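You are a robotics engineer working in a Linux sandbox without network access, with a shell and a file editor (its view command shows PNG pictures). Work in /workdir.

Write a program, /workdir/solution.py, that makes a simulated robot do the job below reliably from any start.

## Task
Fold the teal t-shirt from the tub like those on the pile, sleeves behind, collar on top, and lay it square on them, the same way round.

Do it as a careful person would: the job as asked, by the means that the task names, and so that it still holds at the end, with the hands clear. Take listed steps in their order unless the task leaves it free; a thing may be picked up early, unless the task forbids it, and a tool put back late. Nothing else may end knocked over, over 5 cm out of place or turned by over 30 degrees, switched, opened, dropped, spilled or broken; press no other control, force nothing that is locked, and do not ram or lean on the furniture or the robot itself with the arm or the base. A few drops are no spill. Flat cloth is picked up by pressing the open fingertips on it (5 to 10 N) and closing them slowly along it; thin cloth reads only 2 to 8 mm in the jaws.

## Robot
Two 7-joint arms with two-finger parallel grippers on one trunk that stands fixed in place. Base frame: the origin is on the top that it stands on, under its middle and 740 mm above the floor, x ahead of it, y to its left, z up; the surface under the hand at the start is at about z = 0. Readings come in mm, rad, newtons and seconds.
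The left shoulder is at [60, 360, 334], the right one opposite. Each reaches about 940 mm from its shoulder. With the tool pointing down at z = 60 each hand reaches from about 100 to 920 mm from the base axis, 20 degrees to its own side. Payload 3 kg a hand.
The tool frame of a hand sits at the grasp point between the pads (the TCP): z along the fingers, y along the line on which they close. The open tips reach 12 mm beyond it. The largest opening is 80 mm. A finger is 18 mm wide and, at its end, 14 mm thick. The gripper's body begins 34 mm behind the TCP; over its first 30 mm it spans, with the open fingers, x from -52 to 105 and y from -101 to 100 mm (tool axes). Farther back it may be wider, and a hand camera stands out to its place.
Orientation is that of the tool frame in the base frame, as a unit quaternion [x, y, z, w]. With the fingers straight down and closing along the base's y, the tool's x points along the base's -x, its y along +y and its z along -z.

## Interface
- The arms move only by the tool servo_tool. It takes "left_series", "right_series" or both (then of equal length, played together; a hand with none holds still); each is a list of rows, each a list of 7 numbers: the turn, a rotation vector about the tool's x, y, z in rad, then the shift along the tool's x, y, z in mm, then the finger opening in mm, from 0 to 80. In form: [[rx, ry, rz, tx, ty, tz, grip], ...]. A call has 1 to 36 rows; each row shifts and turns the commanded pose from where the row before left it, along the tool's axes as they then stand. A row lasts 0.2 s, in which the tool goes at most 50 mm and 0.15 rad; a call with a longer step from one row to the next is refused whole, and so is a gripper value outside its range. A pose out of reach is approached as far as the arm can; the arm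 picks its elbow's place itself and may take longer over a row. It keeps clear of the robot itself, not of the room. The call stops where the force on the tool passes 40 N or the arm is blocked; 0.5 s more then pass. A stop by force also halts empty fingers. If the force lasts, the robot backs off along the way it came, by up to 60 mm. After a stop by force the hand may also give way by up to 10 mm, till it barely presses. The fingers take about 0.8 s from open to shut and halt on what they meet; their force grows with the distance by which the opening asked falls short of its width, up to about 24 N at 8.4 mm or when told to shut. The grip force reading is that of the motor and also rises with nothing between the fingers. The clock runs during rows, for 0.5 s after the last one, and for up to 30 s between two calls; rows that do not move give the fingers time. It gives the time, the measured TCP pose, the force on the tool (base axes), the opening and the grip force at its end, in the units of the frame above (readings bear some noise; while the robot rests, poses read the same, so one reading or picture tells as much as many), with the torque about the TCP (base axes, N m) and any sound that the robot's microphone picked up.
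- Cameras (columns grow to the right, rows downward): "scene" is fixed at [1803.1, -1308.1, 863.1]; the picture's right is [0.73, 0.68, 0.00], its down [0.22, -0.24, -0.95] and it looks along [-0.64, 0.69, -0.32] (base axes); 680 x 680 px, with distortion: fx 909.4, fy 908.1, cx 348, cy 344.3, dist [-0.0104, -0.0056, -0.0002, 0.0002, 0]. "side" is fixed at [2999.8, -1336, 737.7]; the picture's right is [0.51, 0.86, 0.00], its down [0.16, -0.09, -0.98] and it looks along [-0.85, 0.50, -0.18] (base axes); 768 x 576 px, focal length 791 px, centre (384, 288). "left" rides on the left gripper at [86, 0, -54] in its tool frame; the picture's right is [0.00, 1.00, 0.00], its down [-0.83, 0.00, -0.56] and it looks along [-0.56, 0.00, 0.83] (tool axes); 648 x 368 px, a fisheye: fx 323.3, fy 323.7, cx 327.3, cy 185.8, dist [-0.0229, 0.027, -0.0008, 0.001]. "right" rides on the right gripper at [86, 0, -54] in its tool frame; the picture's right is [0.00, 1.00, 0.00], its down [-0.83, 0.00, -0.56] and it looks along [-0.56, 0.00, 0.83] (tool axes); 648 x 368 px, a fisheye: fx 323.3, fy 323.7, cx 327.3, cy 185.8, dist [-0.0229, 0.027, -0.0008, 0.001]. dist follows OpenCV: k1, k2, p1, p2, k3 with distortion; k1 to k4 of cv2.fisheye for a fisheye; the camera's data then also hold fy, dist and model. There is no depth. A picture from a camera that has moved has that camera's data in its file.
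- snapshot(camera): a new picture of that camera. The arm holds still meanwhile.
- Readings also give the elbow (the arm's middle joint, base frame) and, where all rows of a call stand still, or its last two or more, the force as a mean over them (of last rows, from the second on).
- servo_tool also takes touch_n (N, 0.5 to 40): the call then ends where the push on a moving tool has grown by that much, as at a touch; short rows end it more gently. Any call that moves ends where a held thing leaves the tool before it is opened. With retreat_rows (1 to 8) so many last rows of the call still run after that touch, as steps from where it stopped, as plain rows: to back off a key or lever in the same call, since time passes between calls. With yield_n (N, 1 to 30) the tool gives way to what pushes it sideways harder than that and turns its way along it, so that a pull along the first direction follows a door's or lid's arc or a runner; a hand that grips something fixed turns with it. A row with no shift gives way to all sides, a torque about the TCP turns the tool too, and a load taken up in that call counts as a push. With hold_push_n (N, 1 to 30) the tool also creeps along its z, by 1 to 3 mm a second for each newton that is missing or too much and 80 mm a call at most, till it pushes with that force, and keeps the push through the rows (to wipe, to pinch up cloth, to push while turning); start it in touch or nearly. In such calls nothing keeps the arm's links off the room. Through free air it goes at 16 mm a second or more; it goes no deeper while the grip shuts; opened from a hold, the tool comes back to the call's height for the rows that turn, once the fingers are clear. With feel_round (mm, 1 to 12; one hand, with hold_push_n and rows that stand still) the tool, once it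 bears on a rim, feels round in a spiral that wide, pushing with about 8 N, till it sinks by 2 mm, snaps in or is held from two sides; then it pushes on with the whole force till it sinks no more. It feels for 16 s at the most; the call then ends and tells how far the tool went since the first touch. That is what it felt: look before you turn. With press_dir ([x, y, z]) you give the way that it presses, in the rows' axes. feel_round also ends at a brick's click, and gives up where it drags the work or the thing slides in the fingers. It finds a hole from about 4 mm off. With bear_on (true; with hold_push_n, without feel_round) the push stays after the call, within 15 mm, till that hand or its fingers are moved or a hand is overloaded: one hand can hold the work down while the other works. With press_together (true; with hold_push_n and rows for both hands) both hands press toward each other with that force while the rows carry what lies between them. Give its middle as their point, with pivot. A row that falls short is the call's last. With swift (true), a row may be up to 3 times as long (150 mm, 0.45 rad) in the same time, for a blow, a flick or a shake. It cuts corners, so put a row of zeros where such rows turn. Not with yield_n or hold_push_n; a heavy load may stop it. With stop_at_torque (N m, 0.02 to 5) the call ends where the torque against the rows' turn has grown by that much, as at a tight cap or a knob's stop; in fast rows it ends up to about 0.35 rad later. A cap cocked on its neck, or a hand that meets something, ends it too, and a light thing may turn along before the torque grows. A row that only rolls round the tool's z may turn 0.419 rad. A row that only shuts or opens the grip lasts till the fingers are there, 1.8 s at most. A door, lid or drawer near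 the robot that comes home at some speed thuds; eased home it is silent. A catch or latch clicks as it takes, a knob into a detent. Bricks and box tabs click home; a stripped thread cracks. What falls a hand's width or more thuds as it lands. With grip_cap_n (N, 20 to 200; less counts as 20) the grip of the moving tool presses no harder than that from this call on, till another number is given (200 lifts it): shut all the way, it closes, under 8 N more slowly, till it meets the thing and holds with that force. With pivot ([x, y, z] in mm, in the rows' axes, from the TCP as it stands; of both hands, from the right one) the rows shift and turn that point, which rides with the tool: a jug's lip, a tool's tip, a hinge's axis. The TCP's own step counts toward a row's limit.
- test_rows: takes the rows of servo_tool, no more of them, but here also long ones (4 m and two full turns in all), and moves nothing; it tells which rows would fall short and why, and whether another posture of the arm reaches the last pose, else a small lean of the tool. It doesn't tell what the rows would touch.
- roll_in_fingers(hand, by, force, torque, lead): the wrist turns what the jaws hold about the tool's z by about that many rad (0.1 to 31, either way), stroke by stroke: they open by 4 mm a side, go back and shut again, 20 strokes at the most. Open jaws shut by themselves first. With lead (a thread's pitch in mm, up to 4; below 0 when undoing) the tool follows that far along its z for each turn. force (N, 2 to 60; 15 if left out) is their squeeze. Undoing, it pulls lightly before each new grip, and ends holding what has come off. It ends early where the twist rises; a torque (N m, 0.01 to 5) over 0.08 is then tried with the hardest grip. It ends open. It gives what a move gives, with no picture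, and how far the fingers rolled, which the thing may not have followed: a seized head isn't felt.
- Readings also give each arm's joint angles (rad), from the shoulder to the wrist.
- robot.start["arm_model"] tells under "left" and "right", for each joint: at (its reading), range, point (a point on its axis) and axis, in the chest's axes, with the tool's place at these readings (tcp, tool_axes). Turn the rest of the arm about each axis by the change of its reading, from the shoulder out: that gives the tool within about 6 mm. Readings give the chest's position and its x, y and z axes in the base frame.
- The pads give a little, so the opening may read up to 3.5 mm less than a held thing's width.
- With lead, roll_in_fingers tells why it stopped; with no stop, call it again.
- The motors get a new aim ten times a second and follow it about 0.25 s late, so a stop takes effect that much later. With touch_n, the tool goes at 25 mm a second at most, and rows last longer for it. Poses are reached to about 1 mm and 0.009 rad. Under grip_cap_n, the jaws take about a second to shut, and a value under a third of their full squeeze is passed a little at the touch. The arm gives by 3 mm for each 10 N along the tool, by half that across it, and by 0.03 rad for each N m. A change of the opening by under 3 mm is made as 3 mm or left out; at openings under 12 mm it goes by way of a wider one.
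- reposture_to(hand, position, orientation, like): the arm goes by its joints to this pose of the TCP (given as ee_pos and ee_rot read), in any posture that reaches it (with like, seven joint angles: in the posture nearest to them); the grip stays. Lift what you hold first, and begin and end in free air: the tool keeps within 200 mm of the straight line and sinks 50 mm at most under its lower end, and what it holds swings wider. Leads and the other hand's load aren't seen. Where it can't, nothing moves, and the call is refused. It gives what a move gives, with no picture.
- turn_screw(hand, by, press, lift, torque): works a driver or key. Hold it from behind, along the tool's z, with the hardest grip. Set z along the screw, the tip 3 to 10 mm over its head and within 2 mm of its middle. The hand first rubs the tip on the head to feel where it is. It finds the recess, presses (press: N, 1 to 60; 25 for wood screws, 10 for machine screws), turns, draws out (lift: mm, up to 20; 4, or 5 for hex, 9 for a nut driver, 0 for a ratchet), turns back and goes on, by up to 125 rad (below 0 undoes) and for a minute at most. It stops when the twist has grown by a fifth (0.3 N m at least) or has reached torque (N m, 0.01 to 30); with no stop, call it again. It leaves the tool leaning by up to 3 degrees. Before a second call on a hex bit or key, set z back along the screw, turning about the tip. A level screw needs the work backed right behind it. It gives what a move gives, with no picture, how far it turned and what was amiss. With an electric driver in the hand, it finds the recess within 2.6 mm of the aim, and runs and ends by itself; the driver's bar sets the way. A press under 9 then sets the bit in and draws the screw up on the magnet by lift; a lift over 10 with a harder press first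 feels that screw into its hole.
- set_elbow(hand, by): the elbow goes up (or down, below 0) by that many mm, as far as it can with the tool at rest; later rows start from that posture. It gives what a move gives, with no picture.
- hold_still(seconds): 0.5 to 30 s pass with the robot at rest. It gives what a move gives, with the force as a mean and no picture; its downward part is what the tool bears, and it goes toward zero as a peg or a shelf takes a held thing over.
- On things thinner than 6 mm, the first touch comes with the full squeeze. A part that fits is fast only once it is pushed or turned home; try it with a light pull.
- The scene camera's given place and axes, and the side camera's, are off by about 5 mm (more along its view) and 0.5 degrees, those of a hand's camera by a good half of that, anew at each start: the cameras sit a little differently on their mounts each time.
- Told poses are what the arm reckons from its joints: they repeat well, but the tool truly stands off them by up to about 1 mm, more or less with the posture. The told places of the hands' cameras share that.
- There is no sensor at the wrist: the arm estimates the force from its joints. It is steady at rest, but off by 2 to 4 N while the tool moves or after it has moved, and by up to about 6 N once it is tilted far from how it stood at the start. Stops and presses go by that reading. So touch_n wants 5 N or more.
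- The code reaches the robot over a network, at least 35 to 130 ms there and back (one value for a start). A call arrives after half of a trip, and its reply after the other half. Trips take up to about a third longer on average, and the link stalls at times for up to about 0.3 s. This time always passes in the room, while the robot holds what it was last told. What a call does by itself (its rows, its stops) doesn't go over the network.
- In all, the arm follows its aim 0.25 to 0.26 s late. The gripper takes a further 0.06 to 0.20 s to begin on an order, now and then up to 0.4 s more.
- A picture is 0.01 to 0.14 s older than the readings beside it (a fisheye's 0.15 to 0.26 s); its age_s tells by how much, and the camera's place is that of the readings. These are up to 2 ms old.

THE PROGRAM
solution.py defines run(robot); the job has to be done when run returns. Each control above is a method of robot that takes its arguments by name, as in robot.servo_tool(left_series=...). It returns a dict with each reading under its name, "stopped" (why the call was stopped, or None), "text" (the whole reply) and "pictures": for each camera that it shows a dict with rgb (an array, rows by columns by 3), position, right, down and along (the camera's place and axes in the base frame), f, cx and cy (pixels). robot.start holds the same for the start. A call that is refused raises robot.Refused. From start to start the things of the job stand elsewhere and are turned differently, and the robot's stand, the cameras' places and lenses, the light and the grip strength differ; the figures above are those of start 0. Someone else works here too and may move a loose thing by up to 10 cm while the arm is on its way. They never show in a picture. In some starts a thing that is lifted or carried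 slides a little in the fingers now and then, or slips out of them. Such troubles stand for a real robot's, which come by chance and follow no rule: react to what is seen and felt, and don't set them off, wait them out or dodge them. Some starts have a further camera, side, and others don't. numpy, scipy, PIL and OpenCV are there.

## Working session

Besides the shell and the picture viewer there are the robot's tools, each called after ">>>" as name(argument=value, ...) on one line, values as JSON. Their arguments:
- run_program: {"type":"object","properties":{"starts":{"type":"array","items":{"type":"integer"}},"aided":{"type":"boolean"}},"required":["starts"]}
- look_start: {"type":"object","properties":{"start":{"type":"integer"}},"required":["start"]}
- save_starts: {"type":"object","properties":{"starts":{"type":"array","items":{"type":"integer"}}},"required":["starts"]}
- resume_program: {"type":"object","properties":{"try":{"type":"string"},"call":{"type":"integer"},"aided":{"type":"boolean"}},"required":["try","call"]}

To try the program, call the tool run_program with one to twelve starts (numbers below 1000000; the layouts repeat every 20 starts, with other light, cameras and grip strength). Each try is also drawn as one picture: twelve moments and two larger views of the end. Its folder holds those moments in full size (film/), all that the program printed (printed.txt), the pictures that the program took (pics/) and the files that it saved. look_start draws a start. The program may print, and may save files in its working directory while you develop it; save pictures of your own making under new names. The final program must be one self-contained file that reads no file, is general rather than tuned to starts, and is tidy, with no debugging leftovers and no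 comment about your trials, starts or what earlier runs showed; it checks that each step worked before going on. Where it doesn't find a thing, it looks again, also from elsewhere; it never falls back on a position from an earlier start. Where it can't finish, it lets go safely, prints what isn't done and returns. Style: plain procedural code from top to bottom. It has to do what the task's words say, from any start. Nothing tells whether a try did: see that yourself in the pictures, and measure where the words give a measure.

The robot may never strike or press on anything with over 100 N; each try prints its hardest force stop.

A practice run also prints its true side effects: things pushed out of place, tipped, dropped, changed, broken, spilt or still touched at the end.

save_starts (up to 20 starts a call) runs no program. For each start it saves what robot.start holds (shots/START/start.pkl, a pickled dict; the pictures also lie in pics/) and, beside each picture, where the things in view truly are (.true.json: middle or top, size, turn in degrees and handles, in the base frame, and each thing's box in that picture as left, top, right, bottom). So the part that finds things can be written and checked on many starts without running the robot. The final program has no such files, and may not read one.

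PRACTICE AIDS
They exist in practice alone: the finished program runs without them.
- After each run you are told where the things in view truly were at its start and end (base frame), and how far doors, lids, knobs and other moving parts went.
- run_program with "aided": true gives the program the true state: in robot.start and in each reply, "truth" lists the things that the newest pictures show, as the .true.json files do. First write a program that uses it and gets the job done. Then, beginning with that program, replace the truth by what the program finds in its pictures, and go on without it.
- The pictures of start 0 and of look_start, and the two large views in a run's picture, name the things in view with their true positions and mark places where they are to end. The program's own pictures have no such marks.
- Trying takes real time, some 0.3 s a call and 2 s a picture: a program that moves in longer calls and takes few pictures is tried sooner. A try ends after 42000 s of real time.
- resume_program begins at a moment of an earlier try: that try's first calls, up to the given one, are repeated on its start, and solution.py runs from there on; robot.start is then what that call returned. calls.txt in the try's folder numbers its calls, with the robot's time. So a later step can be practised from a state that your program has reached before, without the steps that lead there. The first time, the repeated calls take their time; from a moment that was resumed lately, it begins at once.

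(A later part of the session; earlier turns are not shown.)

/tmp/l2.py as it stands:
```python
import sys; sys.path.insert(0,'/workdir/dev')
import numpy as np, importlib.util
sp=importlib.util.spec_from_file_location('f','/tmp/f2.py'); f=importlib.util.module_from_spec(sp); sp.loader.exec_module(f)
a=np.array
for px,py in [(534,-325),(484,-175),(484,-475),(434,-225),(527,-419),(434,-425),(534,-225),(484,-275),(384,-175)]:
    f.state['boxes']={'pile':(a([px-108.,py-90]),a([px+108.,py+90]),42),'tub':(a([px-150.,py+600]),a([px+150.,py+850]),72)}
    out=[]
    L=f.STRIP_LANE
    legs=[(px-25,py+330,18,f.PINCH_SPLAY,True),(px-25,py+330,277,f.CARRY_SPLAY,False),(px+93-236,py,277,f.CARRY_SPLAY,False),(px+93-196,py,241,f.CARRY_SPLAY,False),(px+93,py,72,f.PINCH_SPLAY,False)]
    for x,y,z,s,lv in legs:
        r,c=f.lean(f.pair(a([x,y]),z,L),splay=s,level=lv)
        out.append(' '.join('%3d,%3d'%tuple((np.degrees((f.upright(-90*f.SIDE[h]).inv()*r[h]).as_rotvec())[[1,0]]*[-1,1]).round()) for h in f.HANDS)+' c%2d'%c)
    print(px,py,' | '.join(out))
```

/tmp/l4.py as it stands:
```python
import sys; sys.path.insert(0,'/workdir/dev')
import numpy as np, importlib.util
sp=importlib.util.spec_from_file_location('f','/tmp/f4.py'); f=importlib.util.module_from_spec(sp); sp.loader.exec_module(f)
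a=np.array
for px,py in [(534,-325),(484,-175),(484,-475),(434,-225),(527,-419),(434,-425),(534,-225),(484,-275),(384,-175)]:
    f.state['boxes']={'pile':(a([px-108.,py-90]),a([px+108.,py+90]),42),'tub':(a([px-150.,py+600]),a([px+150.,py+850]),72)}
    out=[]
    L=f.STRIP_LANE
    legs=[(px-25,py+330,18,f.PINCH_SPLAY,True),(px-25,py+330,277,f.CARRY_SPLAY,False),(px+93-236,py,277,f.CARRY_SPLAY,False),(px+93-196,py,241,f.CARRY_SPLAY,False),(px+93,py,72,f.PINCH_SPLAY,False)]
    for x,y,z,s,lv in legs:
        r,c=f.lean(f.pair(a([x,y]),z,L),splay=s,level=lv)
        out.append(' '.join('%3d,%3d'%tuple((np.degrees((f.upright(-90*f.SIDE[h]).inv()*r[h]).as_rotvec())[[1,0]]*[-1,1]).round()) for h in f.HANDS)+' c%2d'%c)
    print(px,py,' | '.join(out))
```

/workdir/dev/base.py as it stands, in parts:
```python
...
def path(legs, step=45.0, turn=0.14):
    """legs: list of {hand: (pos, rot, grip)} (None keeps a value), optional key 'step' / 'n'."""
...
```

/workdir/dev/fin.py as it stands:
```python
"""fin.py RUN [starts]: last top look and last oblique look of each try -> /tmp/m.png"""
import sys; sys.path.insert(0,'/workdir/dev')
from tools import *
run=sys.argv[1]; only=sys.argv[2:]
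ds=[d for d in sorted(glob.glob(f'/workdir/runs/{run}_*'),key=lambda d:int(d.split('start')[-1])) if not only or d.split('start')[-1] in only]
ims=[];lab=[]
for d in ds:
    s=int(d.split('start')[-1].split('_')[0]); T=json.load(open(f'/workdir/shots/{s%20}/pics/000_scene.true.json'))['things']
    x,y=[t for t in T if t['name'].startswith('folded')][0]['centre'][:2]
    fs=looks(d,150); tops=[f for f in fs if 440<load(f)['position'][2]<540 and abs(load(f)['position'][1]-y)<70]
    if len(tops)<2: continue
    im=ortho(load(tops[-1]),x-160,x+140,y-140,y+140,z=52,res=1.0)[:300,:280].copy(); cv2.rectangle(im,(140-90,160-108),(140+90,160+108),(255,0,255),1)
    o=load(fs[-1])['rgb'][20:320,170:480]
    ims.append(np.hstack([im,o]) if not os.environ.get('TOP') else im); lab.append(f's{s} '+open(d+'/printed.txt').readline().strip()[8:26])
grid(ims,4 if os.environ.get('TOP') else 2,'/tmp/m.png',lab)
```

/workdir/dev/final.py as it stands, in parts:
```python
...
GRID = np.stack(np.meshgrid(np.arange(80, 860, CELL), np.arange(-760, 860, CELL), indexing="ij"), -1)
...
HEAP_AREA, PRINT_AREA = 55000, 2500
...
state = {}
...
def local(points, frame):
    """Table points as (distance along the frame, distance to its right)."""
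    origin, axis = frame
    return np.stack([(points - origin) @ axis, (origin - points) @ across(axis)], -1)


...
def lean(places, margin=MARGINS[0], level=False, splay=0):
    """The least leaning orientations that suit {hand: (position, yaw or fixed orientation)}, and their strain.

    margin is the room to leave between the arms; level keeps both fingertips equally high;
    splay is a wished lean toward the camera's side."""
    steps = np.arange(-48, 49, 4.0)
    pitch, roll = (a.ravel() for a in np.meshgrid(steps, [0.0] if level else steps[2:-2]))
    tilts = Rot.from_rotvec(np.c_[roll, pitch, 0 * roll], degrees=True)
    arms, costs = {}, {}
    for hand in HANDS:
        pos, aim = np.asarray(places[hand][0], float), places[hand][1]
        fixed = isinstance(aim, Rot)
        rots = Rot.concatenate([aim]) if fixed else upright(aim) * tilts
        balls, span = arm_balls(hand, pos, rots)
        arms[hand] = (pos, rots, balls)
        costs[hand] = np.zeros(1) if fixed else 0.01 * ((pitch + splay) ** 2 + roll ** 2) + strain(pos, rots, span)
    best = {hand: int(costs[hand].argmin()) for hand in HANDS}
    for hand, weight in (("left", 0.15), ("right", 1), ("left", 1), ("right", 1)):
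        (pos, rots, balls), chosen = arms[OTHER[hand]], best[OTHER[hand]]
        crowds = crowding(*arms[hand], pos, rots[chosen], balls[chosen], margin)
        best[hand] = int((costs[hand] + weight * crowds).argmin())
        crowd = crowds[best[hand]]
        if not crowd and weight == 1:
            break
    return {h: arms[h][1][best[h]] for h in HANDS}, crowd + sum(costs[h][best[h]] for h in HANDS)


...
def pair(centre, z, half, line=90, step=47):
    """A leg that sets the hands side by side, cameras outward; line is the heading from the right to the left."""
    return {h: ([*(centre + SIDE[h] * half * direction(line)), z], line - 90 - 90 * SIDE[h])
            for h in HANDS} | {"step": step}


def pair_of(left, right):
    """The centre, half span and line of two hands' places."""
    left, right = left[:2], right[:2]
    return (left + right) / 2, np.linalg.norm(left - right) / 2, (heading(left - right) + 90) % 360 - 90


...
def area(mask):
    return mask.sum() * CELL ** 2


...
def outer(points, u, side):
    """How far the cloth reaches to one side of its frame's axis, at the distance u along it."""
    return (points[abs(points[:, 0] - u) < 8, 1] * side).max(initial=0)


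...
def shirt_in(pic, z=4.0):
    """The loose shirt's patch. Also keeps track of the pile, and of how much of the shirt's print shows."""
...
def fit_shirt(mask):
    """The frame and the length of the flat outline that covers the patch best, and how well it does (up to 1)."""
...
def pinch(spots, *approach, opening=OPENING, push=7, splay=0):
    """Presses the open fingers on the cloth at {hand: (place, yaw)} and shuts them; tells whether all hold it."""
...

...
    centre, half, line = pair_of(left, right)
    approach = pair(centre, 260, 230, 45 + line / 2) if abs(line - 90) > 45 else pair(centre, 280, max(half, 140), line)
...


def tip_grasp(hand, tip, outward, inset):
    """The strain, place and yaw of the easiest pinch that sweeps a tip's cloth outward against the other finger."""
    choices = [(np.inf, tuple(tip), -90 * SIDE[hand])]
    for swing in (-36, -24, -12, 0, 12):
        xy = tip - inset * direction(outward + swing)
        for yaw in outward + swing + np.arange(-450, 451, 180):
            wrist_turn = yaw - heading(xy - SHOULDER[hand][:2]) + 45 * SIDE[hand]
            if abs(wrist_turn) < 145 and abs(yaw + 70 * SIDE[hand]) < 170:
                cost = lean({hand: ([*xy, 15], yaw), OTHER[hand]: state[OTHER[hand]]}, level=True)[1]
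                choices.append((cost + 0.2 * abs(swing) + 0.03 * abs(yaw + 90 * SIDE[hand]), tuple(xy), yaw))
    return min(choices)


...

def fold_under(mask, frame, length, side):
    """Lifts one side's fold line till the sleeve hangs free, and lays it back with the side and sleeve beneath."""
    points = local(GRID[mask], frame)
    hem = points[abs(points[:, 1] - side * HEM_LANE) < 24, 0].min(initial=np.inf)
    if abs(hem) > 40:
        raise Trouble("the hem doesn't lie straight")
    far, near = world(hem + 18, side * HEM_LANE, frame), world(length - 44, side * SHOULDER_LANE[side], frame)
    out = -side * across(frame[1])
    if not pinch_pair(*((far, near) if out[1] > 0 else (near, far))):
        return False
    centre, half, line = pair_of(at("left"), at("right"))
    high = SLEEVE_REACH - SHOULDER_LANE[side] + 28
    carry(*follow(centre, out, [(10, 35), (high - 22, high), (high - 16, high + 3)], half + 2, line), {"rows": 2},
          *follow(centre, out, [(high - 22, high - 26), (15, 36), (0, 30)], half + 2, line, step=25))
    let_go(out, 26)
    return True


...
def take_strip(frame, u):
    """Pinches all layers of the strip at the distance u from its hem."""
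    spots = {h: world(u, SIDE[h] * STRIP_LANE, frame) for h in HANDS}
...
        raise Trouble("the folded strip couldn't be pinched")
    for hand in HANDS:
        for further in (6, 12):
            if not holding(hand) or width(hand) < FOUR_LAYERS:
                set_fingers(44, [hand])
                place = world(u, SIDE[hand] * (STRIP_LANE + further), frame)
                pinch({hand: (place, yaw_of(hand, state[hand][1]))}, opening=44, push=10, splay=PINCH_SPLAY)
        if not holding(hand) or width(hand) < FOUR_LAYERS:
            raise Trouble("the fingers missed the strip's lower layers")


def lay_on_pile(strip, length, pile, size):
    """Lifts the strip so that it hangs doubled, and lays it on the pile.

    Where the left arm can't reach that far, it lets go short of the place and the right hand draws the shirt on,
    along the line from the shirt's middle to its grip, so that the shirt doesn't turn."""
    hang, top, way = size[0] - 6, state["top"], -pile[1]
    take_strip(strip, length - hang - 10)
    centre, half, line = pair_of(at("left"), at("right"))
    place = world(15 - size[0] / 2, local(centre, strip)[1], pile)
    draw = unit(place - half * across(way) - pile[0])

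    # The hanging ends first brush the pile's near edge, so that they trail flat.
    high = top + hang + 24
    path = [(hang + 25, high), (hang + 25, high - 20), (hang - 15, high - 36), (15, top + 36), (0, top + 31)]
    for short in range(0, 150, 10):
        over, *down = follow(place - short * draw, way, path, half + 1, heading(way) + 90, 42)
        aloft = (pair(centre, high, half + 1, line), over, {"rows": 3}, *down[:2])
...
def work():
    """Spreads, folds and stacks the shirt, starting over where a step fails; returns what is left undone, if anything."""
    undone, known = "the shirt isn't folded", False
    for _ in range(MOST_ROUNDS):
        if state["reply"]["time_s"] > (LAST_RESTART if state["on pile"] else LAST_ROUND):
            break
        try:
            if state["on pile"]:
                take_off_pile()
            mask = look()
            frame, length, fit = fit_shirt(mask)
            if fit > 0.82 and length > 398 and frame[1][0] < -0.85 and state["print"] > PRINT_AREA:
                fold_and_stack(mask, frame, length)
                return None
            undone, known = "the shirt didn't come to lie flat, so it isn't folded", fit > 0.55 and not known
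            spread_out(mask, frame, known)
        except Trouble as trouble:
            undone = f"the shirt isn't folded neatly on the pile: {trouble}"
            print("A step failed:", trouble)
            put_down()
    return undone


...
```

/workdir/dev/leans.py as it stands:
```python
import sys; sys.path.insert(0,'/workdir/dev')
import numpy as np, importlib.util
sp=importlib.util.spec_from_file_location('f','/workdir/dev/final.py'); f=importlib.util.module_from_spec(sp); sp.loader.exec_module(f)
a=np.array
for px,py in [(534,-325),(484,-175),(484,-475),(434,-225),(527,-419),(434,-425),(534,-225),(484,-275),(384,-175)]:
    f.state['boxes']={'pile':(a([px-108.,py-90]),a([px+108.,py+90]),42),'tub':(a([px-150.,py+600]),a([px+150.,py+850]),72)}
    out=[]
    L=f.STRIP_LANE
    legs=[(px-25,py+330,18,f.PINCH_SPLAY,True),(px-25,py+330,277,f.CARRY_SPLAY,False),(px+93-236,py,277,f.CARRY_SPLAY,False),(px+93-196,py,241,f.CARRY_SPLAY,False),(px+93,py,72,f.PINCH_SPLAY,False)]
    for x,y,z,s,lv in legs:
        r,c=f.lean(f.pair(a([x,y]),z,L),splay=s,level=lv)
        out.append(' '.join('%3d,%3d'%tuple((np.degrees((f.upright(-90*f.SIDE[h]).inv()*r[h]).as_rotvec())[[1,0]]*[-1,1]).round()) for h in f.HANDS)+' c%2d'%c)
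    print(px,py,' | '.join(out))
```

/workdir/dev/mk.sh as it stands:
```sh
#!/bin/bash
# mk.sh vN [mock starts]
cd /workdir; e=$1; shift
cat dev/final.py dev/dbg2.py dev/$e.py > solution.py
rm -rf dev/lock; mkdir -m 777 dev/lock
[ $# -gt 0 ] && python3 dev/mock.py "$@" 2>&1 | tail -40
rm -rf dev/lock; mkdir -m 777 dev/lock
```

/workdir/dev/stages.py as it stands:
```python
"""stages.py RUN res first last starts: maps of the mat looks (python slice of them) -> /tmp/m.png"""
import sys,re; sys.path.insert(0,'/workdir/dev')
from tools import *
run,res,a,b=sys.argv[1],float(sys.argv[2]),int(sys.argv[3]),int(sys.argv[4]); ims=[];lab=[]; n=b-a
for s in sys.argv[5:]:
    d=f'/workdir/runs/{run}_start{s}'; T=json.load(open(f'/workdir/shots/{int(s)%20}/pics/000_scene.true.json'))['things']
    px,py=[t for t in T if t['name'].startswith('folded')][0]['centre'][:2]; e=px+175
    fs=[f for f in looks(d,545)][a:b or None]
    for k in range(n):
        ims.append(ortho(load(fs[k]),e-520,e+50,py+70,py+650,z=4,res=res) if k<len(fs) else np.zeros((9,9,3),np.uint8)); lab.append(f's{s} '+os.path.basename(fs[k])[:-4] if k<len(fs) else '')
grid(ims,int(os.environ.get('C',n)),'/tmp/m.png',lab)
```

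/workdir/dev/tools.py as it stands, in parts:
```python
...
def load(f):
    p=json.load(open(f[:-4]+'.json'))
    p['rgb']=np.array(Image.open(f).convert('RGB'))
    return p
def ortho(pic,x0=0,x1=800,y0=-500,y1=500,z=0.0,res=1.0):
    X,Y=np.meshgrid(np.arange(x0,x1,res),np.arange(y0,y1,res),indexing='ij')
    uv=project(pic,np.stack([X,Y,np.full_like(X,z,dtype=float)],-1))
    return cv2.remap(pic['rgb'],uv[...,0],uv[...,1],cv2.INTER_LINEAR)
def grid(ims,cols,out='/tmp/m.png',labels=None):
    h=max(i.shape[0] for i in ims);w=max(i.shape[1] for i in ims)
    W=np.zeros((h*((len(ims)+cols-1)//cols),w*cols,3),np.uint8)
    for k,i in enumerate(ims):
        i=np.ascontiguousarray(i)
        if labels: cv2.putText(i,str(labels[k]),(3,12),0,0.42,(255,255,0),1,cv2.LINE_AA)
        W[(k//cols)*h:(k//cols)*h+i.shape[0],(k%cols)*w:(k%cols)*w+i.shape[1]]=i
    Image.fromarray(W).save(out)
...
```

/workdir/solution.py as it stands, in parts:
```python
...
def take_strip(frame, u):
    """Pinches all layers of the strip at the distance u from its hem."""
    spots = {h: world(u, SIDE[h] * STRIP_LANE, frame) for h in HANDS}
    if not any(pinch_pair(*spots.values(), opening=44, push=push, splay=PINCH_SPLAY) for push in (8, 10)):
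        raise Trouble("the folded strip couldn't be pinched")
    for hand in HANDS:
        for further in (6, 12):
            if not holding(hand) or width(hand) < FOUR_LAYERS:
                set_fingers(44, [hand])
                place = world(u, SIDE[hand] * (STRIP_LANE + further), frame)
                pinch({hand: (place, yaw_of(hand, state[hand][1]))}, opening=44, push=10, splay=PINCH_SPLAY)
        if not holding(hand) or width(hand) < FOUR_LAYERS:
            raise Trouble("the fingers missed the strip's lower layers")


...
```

```bash
cd /workdir
python3 - <<'E'
s=open('dev/final.py').read()
old=s[s.index('def pinch_pair('):s.index('def tip_grasp(')]
new='''def pinch_pair(left, right, skew=0, **options):
    """Pinches with the hands side by side; skew turns the left hand a little out of parallel."""
    centre, half, line = pair_of(left, right)
    approach = pair(centre, 260, 230, 45 + line / 2) if abs(line - 90) > 45 else pair(centre, 280, max(half, 140), line)
    return pinch({"left": (left, line - 180 + skew), "right": (right, line)}, approach, **options)


'''
s=s.replace(old,new)
s=s.replace('pinch_pair(*spots.values(), opening=44,','pinch_pair(*spots.values(), skew=3, opening=44,')
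open('dev/final.py','w').write(s)
import re
t=open('dev/leans.py').read()
for w in (2,4):
    open('/tmp/f%d.py'%w,'w').write(s.replace('0.01 * ((pitch + splay) ** 2 + roll ** 2)','0.01 * ((%d if splay else 1) * (pitch + splay) ** 2 + roll ** 2)'%w))
    open('/tmp/l%d.py'%w,'w').write(t.replace('/workdir/dev/final.py','/tmp/f%d.py'%w))
E
python3 /tmp/l2.py; echo; python3 /tmp/l4.py
```

```text
534 -325  16,  0  16,  0 c 0 |  24,  0  24,  0 c 0 |  24,  0  24,  0 c 0 |  24,  0  24,  0 c 0 |  24,-12  16,  0 c 2
484 -175  16,  0  16,  0 c 0 |  24,  0  24,  0 c 0 |  24,  0  24, -8 c 0 |  24,  0  24, -4 c 0 |  16,  0  16,  0 c 0
484 -475  16,  0  16,  0 c 0 |  24,  0  24,  0 c 0 |  24,  0  24,  0 c 0 |  24,  0  24,  0 c 0 |  44, -8  16,  0 c141
434 -225  16,  0  16,  0 c 0 |  24,  0  24,  0 c 0 |  24,  0  24,-20 c 4 |  24,  0  24,-16 c 2 |  16,  0  16,  0 c 0
527 -419  16,  0  16,  0 c 0 |  24,  0  24,  0 c 0 |  24,  0  24,  0 c 0 |  24,  0  24,  0 c 0 |  36,-12  16,  0 c103
434 -425  16,  0  16,  0 c 0 |  24,  0  24,  0 c 0 |  24,  0  24,  0 c 0 |  24,  0  24,  0 c 0 |  36,-12  16,  0 c 9
534 -225  16,  0  16,  0 c 0 |  24,  0  24,  0 c 0 |  24,  0  24,  0 c 0 |  24,  0  24,  0 c 0 |  16,  0  16,  0 c 0
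484 -275  16,  0  16,  0 c 0 |  24,  0  24,  0 c 0 |  24,  0  24, -8 c 0 |  24,  0  24,  0 c 0 |  16,  0  16,  0 c 0
384 -175  16,  0  16,  0 c 0 |  24,  4  24,  0 c 0 |  24,  0  20,-32 c10 |  24,  0  16,-24 c 7 |  16,  0  16,  0 c 0

534 -325  16,  0  16,  0 c 0 |  24,  0  24,  0 c 0 |  24,  0  24,  0 c 0 |  24,  0  24,  0 c 0 |  20,-16  16, -4 c 3
484 -175  16,  0  16,  0 c 0 |  24,  0  24,  0 c 0 |  24,  0  24, -8 c 0 |  24,  0  24, -4 c 0 |  16,  0  16,  0 c 0
484 -475  16,  0  16,  0 c 0 |  24,  0  24,  0 c 0 |  24,  0  24,  0 c 0 |  24,  0  24,  0 c 0 |  36,-12  16,  0 c149
434 -225  16,  0  16,  0 c 0 |  24,  0  24,  0 c 0 |  24,  0  24,-20 c 4 |  24,  0  24,-16 c 2 |  16,  0  16,  0 c 0
527 -419  16,  0  16,  0 c 0 |  24,  0  24,  0 c 0 |  24,  0  24,  0 c 0 |  24,  0  24,  0 c 0 |  36,-12  16,  0 c111
434 -425  16,  0  16,  0 c 0 |  24,  0  24,  0 c 0 |  24,  0  24,  0 c 0 |  24,  0  24,  0 c 0 |  28,-16  16,  0 c16
534 -225  16,  0  16,  0 c 0 |  24,  0  24,  0 c 0 |  24,  0  24,  0 c 0 |  24,  0  24,  0 c 0 |  16,  0  16,  0 c 0
484 -275  16,  0  16,  0 c 0 |  24,  0  24,  0 c 0 |  24,  0  24, -8 c 0 |  24,  0  24,  0 c 0 |  16,  0  16,  0 c 0
384 -175  16,  0  16,  0 c 0 |  24,  4  24,  0 c 0 |  24,  0  20,-32 c10 |  24,  0  24,-28 c 7 |  16,  0  16,  0 c 0
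```

```bash
cd /workdir && python3 dev/fin.py 026 236 216 206 && for s in 025_start176 025_start196 026_start216 026_start236; do grep -h "juts\|widths" runs/$s/log.txt | cut -c1-150; done
```

```text
    widths ((-83,80),(-82,83),(-80,83),(-81,82),(-86,81))
    widths ((-85,74),(-88,91),(-91,92),(-90,89),(-94,87))
    widths ((-85,85),(-87,87),(-86,88),(-90,90),(-91,89))
    juts [3, 1, 11, 9] mark [-93, -70]
    widths ((-85,85),(-86,87),(-87,86),(-84,85),(-90,90))
    !check_stack the folded shirt juts out over the pile by 24 mm
    juts [-3, 12, 5, 24] mark [-94, -76]
```

View /tmp/m.png

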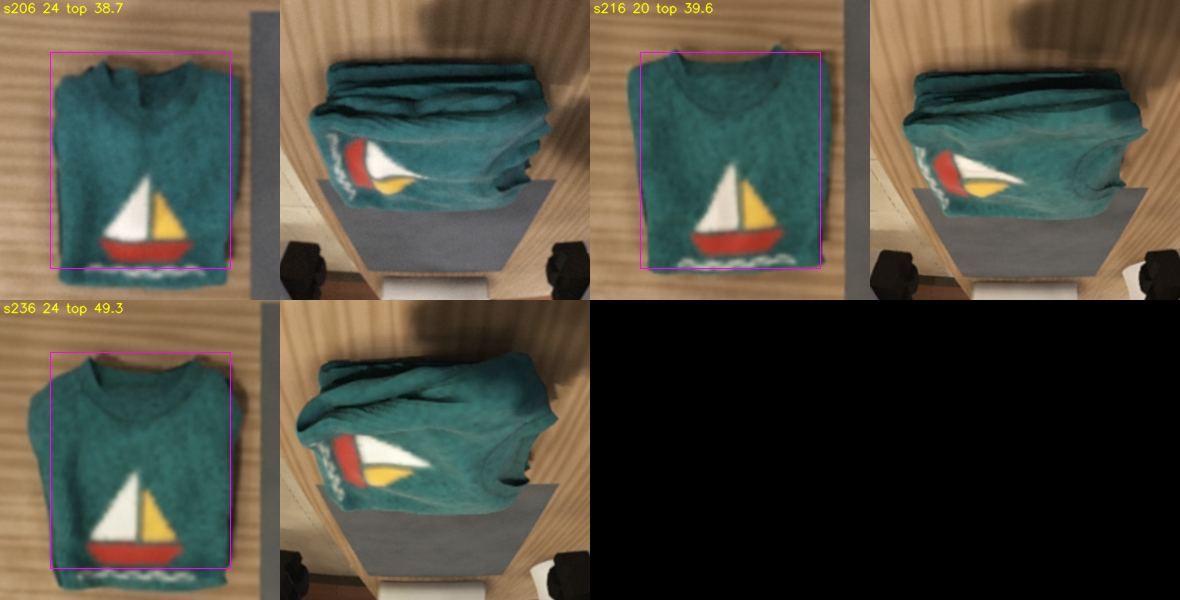

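```bash
cd /workdir && for d in runs/025_* runs/026_*; do j=$(grep -h "juts \[" $d/log.txt | tail -1); [ -n "$j" ] && echo "${d#runs/} $(grep -h VARIANT $d/printed.txt) $(grep -h '<measure_pile' $d/log.txt | tail -1 | cut -c18-) $j"; done; cat dev/fin.py | head -40
```

```text
026_start181 VARIANT 24 top 47.1  (([537, -324],[-1, -02]),[214, 178])     juts [-1, 2, 3, -5] mark [-97, -76]
026_start184 VARIANT 20 top 40.7  (([487, -177],[-1, -02]),[217, 181])     juts [3, 3, 16, 6] mark [-97, -70]
026_start185 VARIANT 20 top 46.3  (([433, -219],[-1, -02]),[217, 181])     juts [7, 2, 19, 1] mark [-95, -75]
026_start188 VARIANT 24 top 49.1  (([490, -174],[-1, -02]),[215, 179])     juts [-3, 8, 14, -0] mark [-98, -77]
026_start206 VARIANT 24 top 38.7  (([535, -417],[-1, -02]),[217, 180])     juts [-2, 13, 9, -2] mark [-93, -72]
026_start216 VARIANT 20 top 39.6  (([386, -175],[-1, -03]),[218, 180])     juts [3, 1, 11, 9] mark [-93, -70]
026_start236 VARIANT 24 top 49.3  (([392, -171],[-1, 0]),[217, 179])     juts [-3, 12, 5, 24] mark [-94, -76]
"""fin.py RUN [starts]: last top look and last oblique look of each try -> /tmp/m.png"""
import sys; sys.path.insert(0,'/workdir/dev')
from tools import *
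run=sys.argv[1]; only=sys.argv[2:]
ds=[d for d in sorted(glob.glob(f'/workdir/runs/{run}_*'),key=lambda d:int(d.split('start')[-1])) if not only or d.split('start')[-1] in only]
ims=[];lab=[]
for d in ds:
    s=int(d.split('start')[-1].split('_')[0]); T=json.load(open(f'/workdir/shots/{s%20}/pics/000_scene.true.json'))['things']
    x,y=[t for t in T if t['name'].startswith('folded')][0]['centre'][:2]
    fs=looks(d,150); tops=[f for f in fs if 440<load(f)['position'][2]<540 and abs(load(f)['position'][1]-y)<70]
    if len(tops)<2: continue
    im=ortho(load(tops[-1]),x-160,x+140,y-140,y+140,z=52,res=1.0)[:300,:280].copy(); cv2.rectangle(im,(140-90,160-108),(140+90,160+108),(255,0,255),1)
    o=load(fs[-1])['rgb'][20:320,170:480]
    ims.append(np.hstack([im,o]) if not os.environ.get('TOP') else im); lab.append(f's{s} '+open(d+'/printed.txt').readline().strip()[8:26])
grid(ims,4 if os.environ.get('TOP') else 2,'/tmp/m.png',lab)
```

```bash
cd /workdir && cat > dev/off.py <<'E'
"""off.py RUN...: final shirt outline against the pile as the same camera saw it before (far, near, +y, -y juts) and true centre offset"""
import sys,re; sys.path.insert(0,'/workdir/dev')
from tools import *
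for run in sys.argv[1:]:
  for d in sorted(glob.glob(f'/workdir/runs/{run}_*')):
    s=int(d.split('start')[-1]); T=json.load(open(f'/workdir/shots/{s%20}/pics/000_scene.true.json'))['things']
    x,y=[t for t in T if t['name'].startswith('folded')][0]['centre'][:2]
    L=open(d+'/log.txt').read()
    if '>check_stack' not in L and '>draw' not in L and 'let_go' not in L.split('>lay_on_pile')[-1]: continue
    m=re.findall(r'truth \{centre:\(([-\d]+),([-\d]+),([-\d]+)\),top_z:(\d+).*?neck:\(([-\d]+),([-\d]+)',L)
    if not m: continue
    c=np.array(m[-1],float)
    if c[2]<45: continue
    print(d.split('/')[-1],'L%2d'%(s%20),'centre %+3d %+3d'%(c[0]-x,c[1]-y),'neck %+4d %+3d'%(c[4]-x,c[5]-y),'top',int(c[3]),open(d+'/printed.txt').readline().strip()[8:26])
E
python3 dev/off.py 025 026
```

```text
025_start166 L 6 centre  -3  -8 neck  -93  +4 top 84 - top 38.8
025_start183 L 3 centre  +9  -6 neck  -67 +19 top 81 - top 36.0
025_start186 L 6 centre  +4  +1 neck -100  +5 top 80 - top 32.8
026_start181 L 1 centre +11  +0 neck  -95 +13 top 76 24 top 47.1
026_start184 L 4 centre  +9  +2 neck  -96  -1 top 75 20 top 40.7
026_start185 L 5 centre  +8  +4 neck  -98  +8 top 83 20 top 46.3
026_start188 L 8 centre +17  +5 neck  -92 +17 top 81 24 top 49.1
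026_start206 L 6 centre +17  +2 neck  -93  -1 top 80 24 top 38.7
026_start216 L16 centre  +8  +0 neck -100  -4 top 74 20 top 39.6
026_start236 L16 centre +17 -11 neck  -95  -4 top 80 24 top 49.3
```

```bash
cd /workdir && sed -i 's/place = world(15 - size\[0\] \/ 2/place = world(21 - size[0] \/ 2/; s/0.01 \* ((pitch + splay) \*\* 2 + roll \*\* 2) + strain(pos, rots, span)/leaning + strain(pos, rots, span)/' dev/final.py && python3 - <<'E'
s=open('dev/final.py').read()
s=s.replace('''    tilts = Rot.from_rotvec(np.c_[roll, pitch, 0 * roll], degrees=True)
''','''    tilts = Rot.from_rotvec(np.c_[roll, pitch, 0 * roll], degrees=True)
    leaning = (0.02 if splay else 0.01) * (pitch + splay) ** 2 + 0.01 * roll ** 2
''')
open('dev/final.py','w').write(s)
E
python3 dev/leans.py | tail -3; cat dev/tools.py | head -60; for d in runs/017_* runs/025_* runs/026_*; do echo "${d#runs/} $(grep -B1 '>fold_sides' $d/log.txt | grep '<fit_shirt' | sed 's/.*\]),//' | tr '\n' ' ') all: $(grep '<fit_shirt' $d/log.txt | sed 's/.*\]),//' | tr '\n' ' ')"; done
```

```text
534 -225  16,  0  16,  0 c 0 |  24,  0  24,  0 c 0 |  24,  0  24,  0 c 0 |  24,  0  24,  0 c 0 |  16,  0  16,  0 c 0
484 -275  16,  0  16,  0 c 0 |  24,  0  24,  0 c 0 |  24,  0  24, -8 c 0 |  24,  0  24,  0 c 0 |  16,  0  16,  0 c 0
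384 -175  16,  0  16,  0 c 0 |  24,  4  24,  0 c 0 |  24,  0  20,-32 c10 |  24,  0  16,-24 c 7 |  16,  0  16,  0 c 0
import json,glob,sys,os
import numpy as np, cv2
from PIL import Image
sys.path.insert(0,'/workdir/dev')
from lib import *
def load(f):
    p=json.load(open(f[:-4]+'.json'))
    p['rgb']=np.array(Image.open(f).convert('RGB'))
    return p
def ortho(pic,x0=0,x1=800,y0=-500,y1=500,z=0.0,res=1.0):
    X,Y=np.meshgrid(np.arange(x0,x1,res),np.arange(y0,y1,res),indexing='ij')
    uv=project(pic,np.stack([X,Y,np.full_like(X,z,dtype=float)],-1))
    return cv2.remap(pic['rgb'],uv[...,0],uv[...,1],cv2.INTER_LINEAR)
def grid(ims,cols,out='/tmp/m.png',labels=None):
    h=max(i.shape[0] for i in ims);w=max(i.shape[1] for i in ims)
    W=np.zeros((h*((len(ims)+cols-1)//cols),w*cols,3),np.uint8)
    for k,i in enumerate(ims):
        i=np.ascontiguousarray(i)
        if labels: cv2.putText(i,str(labels[k]),(3,12),0,0.42,(255,255,0),1,cv2.LINE_AA)
        W[(k//cols)*h:(k//cols)*h+i.shape[0],(k%cols)*w:(k%cols)*w+i.shape[1]]=i
    Image.fromarray(W).save(out)
def outline(im,m,col=(255,0,255)):
    im=im.copy(); im[m&~ndimage.binary_erosion(m)]=col; return im
def looks(d,zmin=450):
    out=[]
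    for f in sorted(glob.glob(d+'/pics/*.png')):
        if f.endswith(('left.png','right.png')) and '/000_' not in f and json.load(open(f[:-4]+'.json'))['position'][2]>zmin: out.append(f)
    return out
017_start126 432,0.963)  all: 237,-0.522) 432,0.963) 
017_start128 407,0.857)  all: 233,-0.522) 407,0.857) 
017_start129  all: 248,-0.51) 311,-0.219) 430,0.861) 404,0.82) 
017_start131 423,0.951)  all: 241,-0.518) 423,0.951) 
017_start133  all: 238,-0.523) 382,0.705) 407,0.455) 
017_start134 416,0.896)  all: 244,-0.521) 416,0.896) 
017_start136 419,0.933)  all: 244,-0.507) 419,0.933) 421,0.0668) 
017_start143 436,0.991)  all: 246,-0.506) 436,0.991) 
017_start146 414,0.934)  all: 235,-0.539) 414,0.934) 
017_start151 413,0.898)  all: 236,-0.536) 413,0.898) 
017_start156 429,0.969)  all: 250,-0.503) 429,0.969) 437,0.0868) 
017_start163 420,0.93)  all: 246,-0.512) 420,0.93) 
025_start165 402,0.86)  all: 221,-0.513) 402,0.86) 
025_start166 430,0.932)  all: 235,-0.53) 430,0.932) 
025_start167 434,0.937)  all: 245,-0.513) 434,0.937) 
025_start171 429,0.942)  all: 242,-0.509) 429,0.942) 
025_start172 421,0.964)  all: 245,-0.507) 421,0.964) 
025_start174 410,0.946)  all: 246,-0.516) 410,0.946) 
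025_start176 408,0.89)  all: 238,-0.524) 408,0.89) 
025_start180 424,0.909)  all: 246,-0.518) 424,0.909) 
025_start182 423,0.969)  all: 247,-0.502) 423,0.969) 
025_start183 420,0.95)  all: 248,-0.517) 420,0.95) 
025_start186 434,0.951)  all: 236,-0.531) 434,0.951) 
025_start196 422,0.91)  all: 245,-0.507) 422,0.91) 218,-0.556) 
026_start169 431,0.886)  all: 246,-0.517) 431,0.886) 434,0.0351) 301,-0.0887) 
026_start181 428,0.92)  all: 228,-0.528) 428,0.92) 
026_start184 433,0.946)  all: 245,-0.511) 433,0.946) 
026_start185 402,0.871)  all: 228,-0.497) 402,0.871) 
026_start188 428,0.967)  all: 237,-0.505) 428,0.967) 
026_start203 412,0.927)  all: 245,-0.531) 412,0.927) 428,0.0225) 394,0.0507) 
026_start206 429,0.937)  all: 239,-0.517) 429,0.937) 
026_start216 408,0.91)  all: 246,-0.509) 408,0.91) 
026_start223 430,0.958)  all: 246,-0.514) 430,0.958) 218,-0.553) 
026_start226 425,0.94)  all: 236,-0.533) 425,0.94) 230,-0.555) 
026_start236 434,0.965)  all: 247,-0.488) 434,0.965) 
026_start243 435,0.947)  all: 243,-0.53) 435,0.947) 200,-0.601) 
```

```bash
cd /workdir && cat > dev/flats.py <<'E'
"""flats.py tries...: the look before each fold_sides, with fit and width profile"""
import sys,re; sys.path.insert(0,'/workdir/dev')
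from tools import *
import importlib.util
sp=importlib.util.spec_from_file_location('f','/workdir/dev/final.py'); f=importlib.util.module_from_spec(sp); sp.loader.exec_module(f)
ims=[];lab=[]
for t in sys.argv[1:]:
    d=glob.glob('/workdir/runs/'+t)[0]; L=open(d+'/log.txt').read()
    s=int(d.split('start')[-1]); T=json.load(open(f'/workdir/shots/{s%20}/pics/000_scene.true.json'))['things']
    x,y=[t for t in T if t['name'].startswith('folded')][0]['centre'][:2]
    n=L.split('>fold_sides')[0].count('snap ')
    fs=[p for p in sorted(glob.glob(d+'/pics/*.png')) if '/000_' not in p]
    pic=load(fs[n-1]); pic['position']=np.array(pic['position'])
    f.state.update({'boxes':{'pile':(np.array([x-110.,y-92]),np.array([x+110.,y+92]),42)},'pile area':42000,'top':42,'edge':x+205})
    m=f.shirt_in(pic); fr,ln,fit=f.fit_shirt(m); P=f.local(f.GRID[m],fr)
    w=[(int(f.outer(P,u,-1)),int(f.outer(P,u,1))) for u in (40,120,200,300)]
    print(t,'%d %.2f'%(ln,fit),int(f.area(m)/1000),w)
    ims.append(ortho(pic,x-290,x+230,y+60,y+660,z=4,res=2.0)); lab.append('%s %.2f'%(t[-3:],fit))
grid(ims,4,'/tmp/m.png',lab)
E
python3 dev/flats.py 026*169 025*165 025*176 026*185 017*128 017*134 017*151 025*180 025*196 026*216 026*181 025*166
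```

```text
026*169 430 0.89 131 [(150, 156), (150, 160), (148, 158), (162, 187)]
025*165 401 0.86 128 [(151, 157), (162, 152), (161, 163), (173, 230)]
025*176 408 0.89 129 [(164, 153), (160, 157), (157, 162), (204, 179)]
026*185 402 0.87 132 [(153, 166), (156, 149), (159, 168), (218, 235)]
017*128 406 0.86 127 [(142, 160), (145, 165), (149, 168), (186, 196)]
017*134 415 0.90 129 [(149, 156), (144, 166), (146, 171), (183, 189)]
017*151 413 0.90 129 [(168, 150), (170, 151), (167, 156), (204, 182)]
025*180 423 0.91 131 [(145, 153), (144, 167), (144, 171), (178, 201)]
025*196 422 0.91 131 [(155, 150), (159, 160), (161, 164), (189, 171)]
026*216 408 0.91 131 [(162, 160), (160, 161), (159, 164), (196, 179)]
026*181 428 0.92 133 [(146, 155), (146, 166), (146, 170), (184, 192)]
025*166 430 0.93 142 [(151, 144), (149, 161), (150, 168), (239, 242)]
```

View /tmp/m.png

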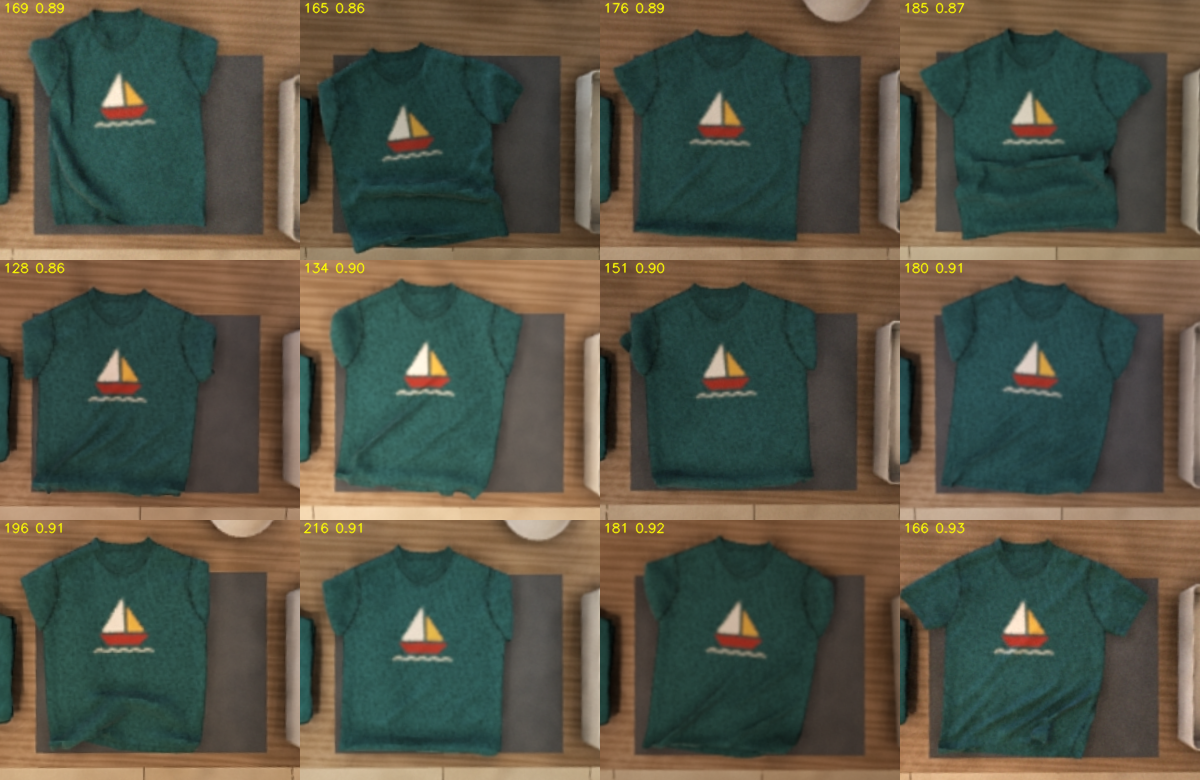

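```bash
cd /workdir && python3 dev/flats.py $(for d in runs/017_* runs/025_* runs/026_*; do grep -q '>fold_sides' $d/log.txt && echo ${d#runs/}; done) | python3 -c "
import sys,re
o=[]
for l in sys.stdin:
    w=eval(l[l.index('['):]); o.append((sum(w[2]),sum(w[1]),l.split()[0][-3:]))
print(sorted(o))"; grep -v "truth\|snap" runs/026_start169/log.txt | sed -n '/>fold_sides/,$p' | cut -c1-150 | grep -v "^#t" | head -60
```

```text
[(306, 310, '169'), (315, 311, '180'), (315, 313, '226'), (316, 312, '181'), (317, 310, '128'), (317, 310, '134'), (318, 310, '166'), (318, 320, '203'), (319, 316, '188'), (319, 317, '176'), (319, 318, '243'), (319, 319, '146'), (319, 319, '171'), (321, 312, '206'), (321, 317, '126'), (321, 319, '186'), (322, 323, '184'), (323, 317, '223'), (323, 319, '163'), (323, 321, '151'), (323, 321, '216'), (323, 323, '183'), (324, 314, '165'), (325, 315, '167'), (325, 319, '196'), (325, 323, '143'), (325, 324, '182'), (326, 322, '172'), (326, 323, '136'), (326, 324, '131'), (326, 325, '156'), (327, 305, '185'), (327, 323, '174'), (330, 326, '236')]
    >fold_sides
    >pinch {left:([675, 64],-178),right:([304, 51],1.92)}
    <pinch True
    >let_go [-05, 1] 26
    shirt mask96456 print 6.67e+03 pilebox ([426, -432],[650, -238],42.8)
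    >pinch {left:([312, -103],2.84),right:([669, -85],183)}
    <pinch True
    >let_go [05, -1] 26
    shirt mask70832 print 6.84e+03 pilebox ([424, -440],[650, -240],42.8)
    !fold_sides a side didn't fold straight
    >put_down
    shirt mask71152 print 6.83e+03 pilebox ([426, -436],[652, -242],42.8)
    >fit_shirt
    <fit_shirt (([262, -67],[0.92, 0.39]),434,0.0351)
    >take_by_end
    >pinch {left:([290, 40],-84),right:([304, -94],96)}
    <pinch True
    >shake_out
    >choose_lay
    <choose_lay ([410, 0],[-1, 0],90)
    >stretch
    <stretch 75
    <shake_out [1, -0]
    shirt mask64256 print 5.43e+03 pilebox ([426, -436],[650, -240],42.8)
    >take_by_hem
    >take_by_end
    >pinch {left:([630, 60],-90),right:([630, -106],90)}
    <pinch True
    >fling
    >choose_lay
    <choose_lay ([680, -10],[1, 0],90)
    >stretch
    <stretch 100
    shirt mask61408 print 5.44e+03 pilebox ([426, -436],[650, -240],42.8)
    >fit_shirt
    <fit_shirt (([693, 104],[-0.68, -0.73]),301,-0.0887)
    >take_by_end
    >pinch {left:([516, 124],-84.3),right:([542, -138],95.7)}
    <pinch True
    >shake_out
    >choose_lay
    <choose_lay ([410, 0],[-1, 0],90)
    >stretch
    <stretch 153
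    <shake_out [1, -0]
    shirt mask105072 print 5.55e+03 pilebox ([426, -436],[650, -240],42.8)
    >take_by_hem
    >take_by_end
    >pinch {left:([676, 142],-98),right:([638, -130],82)}
    <pinch True
    >fling
    >choose_lay
    <choose_lay ([680, -10],[1, 0],90)
    >stretch
    <stretch 143
```

```bash
cd /workdir && C=4 python3 dev/stages.py 026 2.0 5 16 169 | tail -3
```

```text
(no output)
```

View /tmp/m.png

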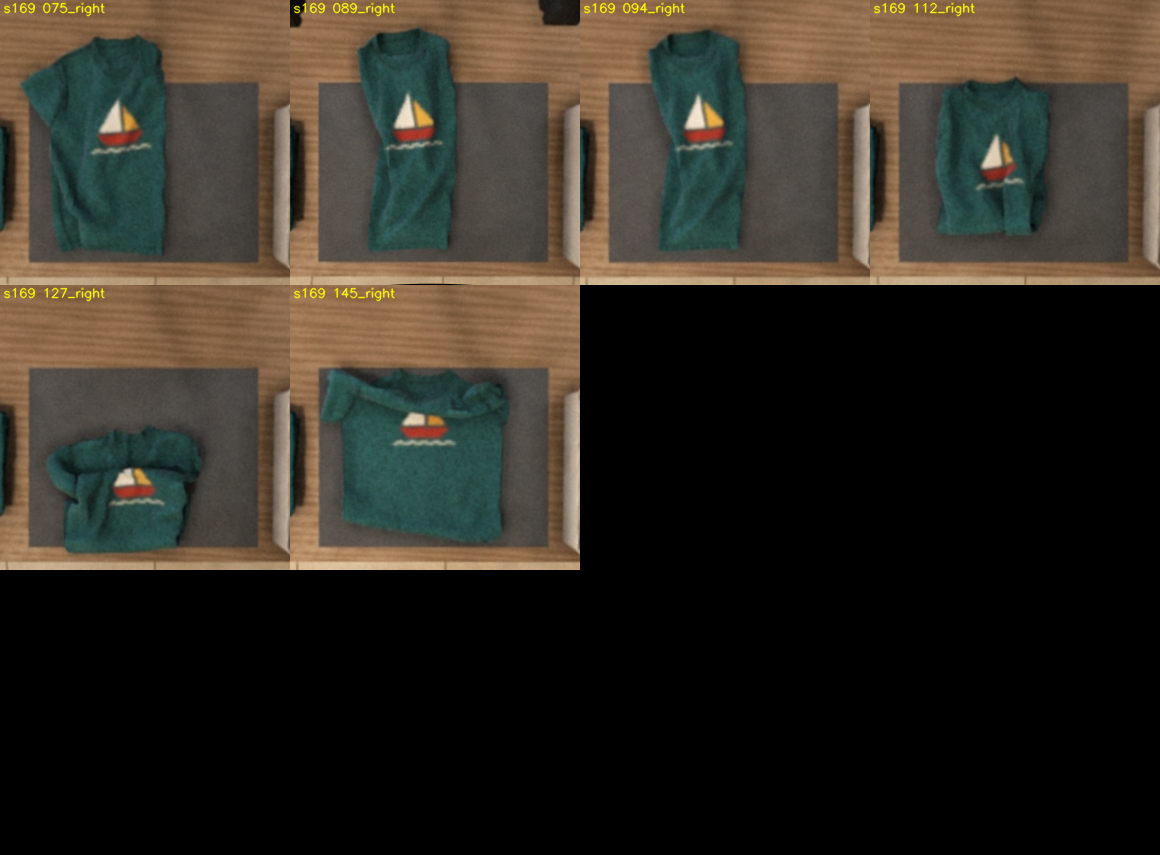

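```bash
cd /workdir && python3 - <<'E'
s=open('dev/final.py').read()
if 'def lies_flat' not in s:
    s=s.replace('''            if fit > 0.82 and length > 398 and frame[1][0] < -0.85 and state["print"] > PRINT_AREA:
''','''            if fit > 0.82 and ready_to_fold(mask, frame, length):
''')
    s=s.replace('''def fold_under(mask''','''def ready_to_fold(mask, frame, length):
    """Whether the shirt lies face up with its neck toward the robot, and no pleat shortens or narrows it."""
    chest = sum(outer(local(GRID[mask], frame), 200, side) for side in (1, -1))
    return length > 398 and chest > 310 and frame[1][0] < -0.85 and state["print"] > PRINT_AREA


def fold_under(mask''',1) if 'def ready_to_fold' not in s else s
open('dev/final.py','w').write(s)
E
grep -c "ready_to_fold" dev/final.py; grep -n "21 - size\|leaning\|skew" dev/final.py
cat > dev/v23.py <<'E'


def setup():
    g = globals()
    g["LAST_RESTART"], g["LAST_ROUND"] = 0, 215
    print("VARIANT - top %.1f" % state["top"])
E
dev/mk.sh v23 3 6 16 0; awk 'length>120{print FILENAME": "FNR}' dev/final.py
```

```text
2
51:# How far the hands lean apart to pinch the strip, and to carry it: leaning further swings its folded sides inward.
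166:    """The least leaning orientations that suit {hand: (position, yaw or fixed orientation)}, and their strain.
173:    leaning = (0.02 if splay else 0.01) * (pitch + splay) ** 2 + 0.01 * roll ** 2
181:        costs[hand] = np.zeros(1) if fixed else leaning + strain(pos, rots, span)
276:    """Moves along the legs, with the arms leaning further apart if need be."""
528:def pinch_pair(left, right, skew=0, **options):
529:    """Pinches with the hands side by side; skew turns the left hand a little out of parallel."""
532:    return pinch({"left": (left, line - 180 + skew), "right": (right, line)}, approach, **options)
774:    if not any(pinch_pair(*spots.values(), skew=3, opening=44, push=push, splay=PINCH_SPLAY) for push in (8, 10)):
794:    place = world(21 - size[0] / 2, local(centre, strip)[1], pile)
VARIANT - top 45.3
The shirt is folded and lies on the pile.
3 t=135 cpu=4 ['([360,', '([620,'] ['11', '12'] t=8 right q7
VARIANT - top 44.2
The shirt is folded and lies on the pile.
6 t=134 cpu=4 ['([420,', '([670,'] ['11', '12'] 
VARIANT - top 44.6
The shirt is folded and lies on the pile.
16 t=146 cpu=4 ['([250,', '([530,'] ['11', '12'] t=38 left q7 t=38 left wrist 180 t=38 left wrist 200 t=38 left wrist 210 t=44 ARMS -10 t=44 ARMS -20
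VARIANT - top 43.7
The shirt is folded and lies on the pile.
0 t=145 cpu=4 ['([410,', '([680,'] ['11', '12'] 
dev/final.py: 656
dev/final.py: 872
```

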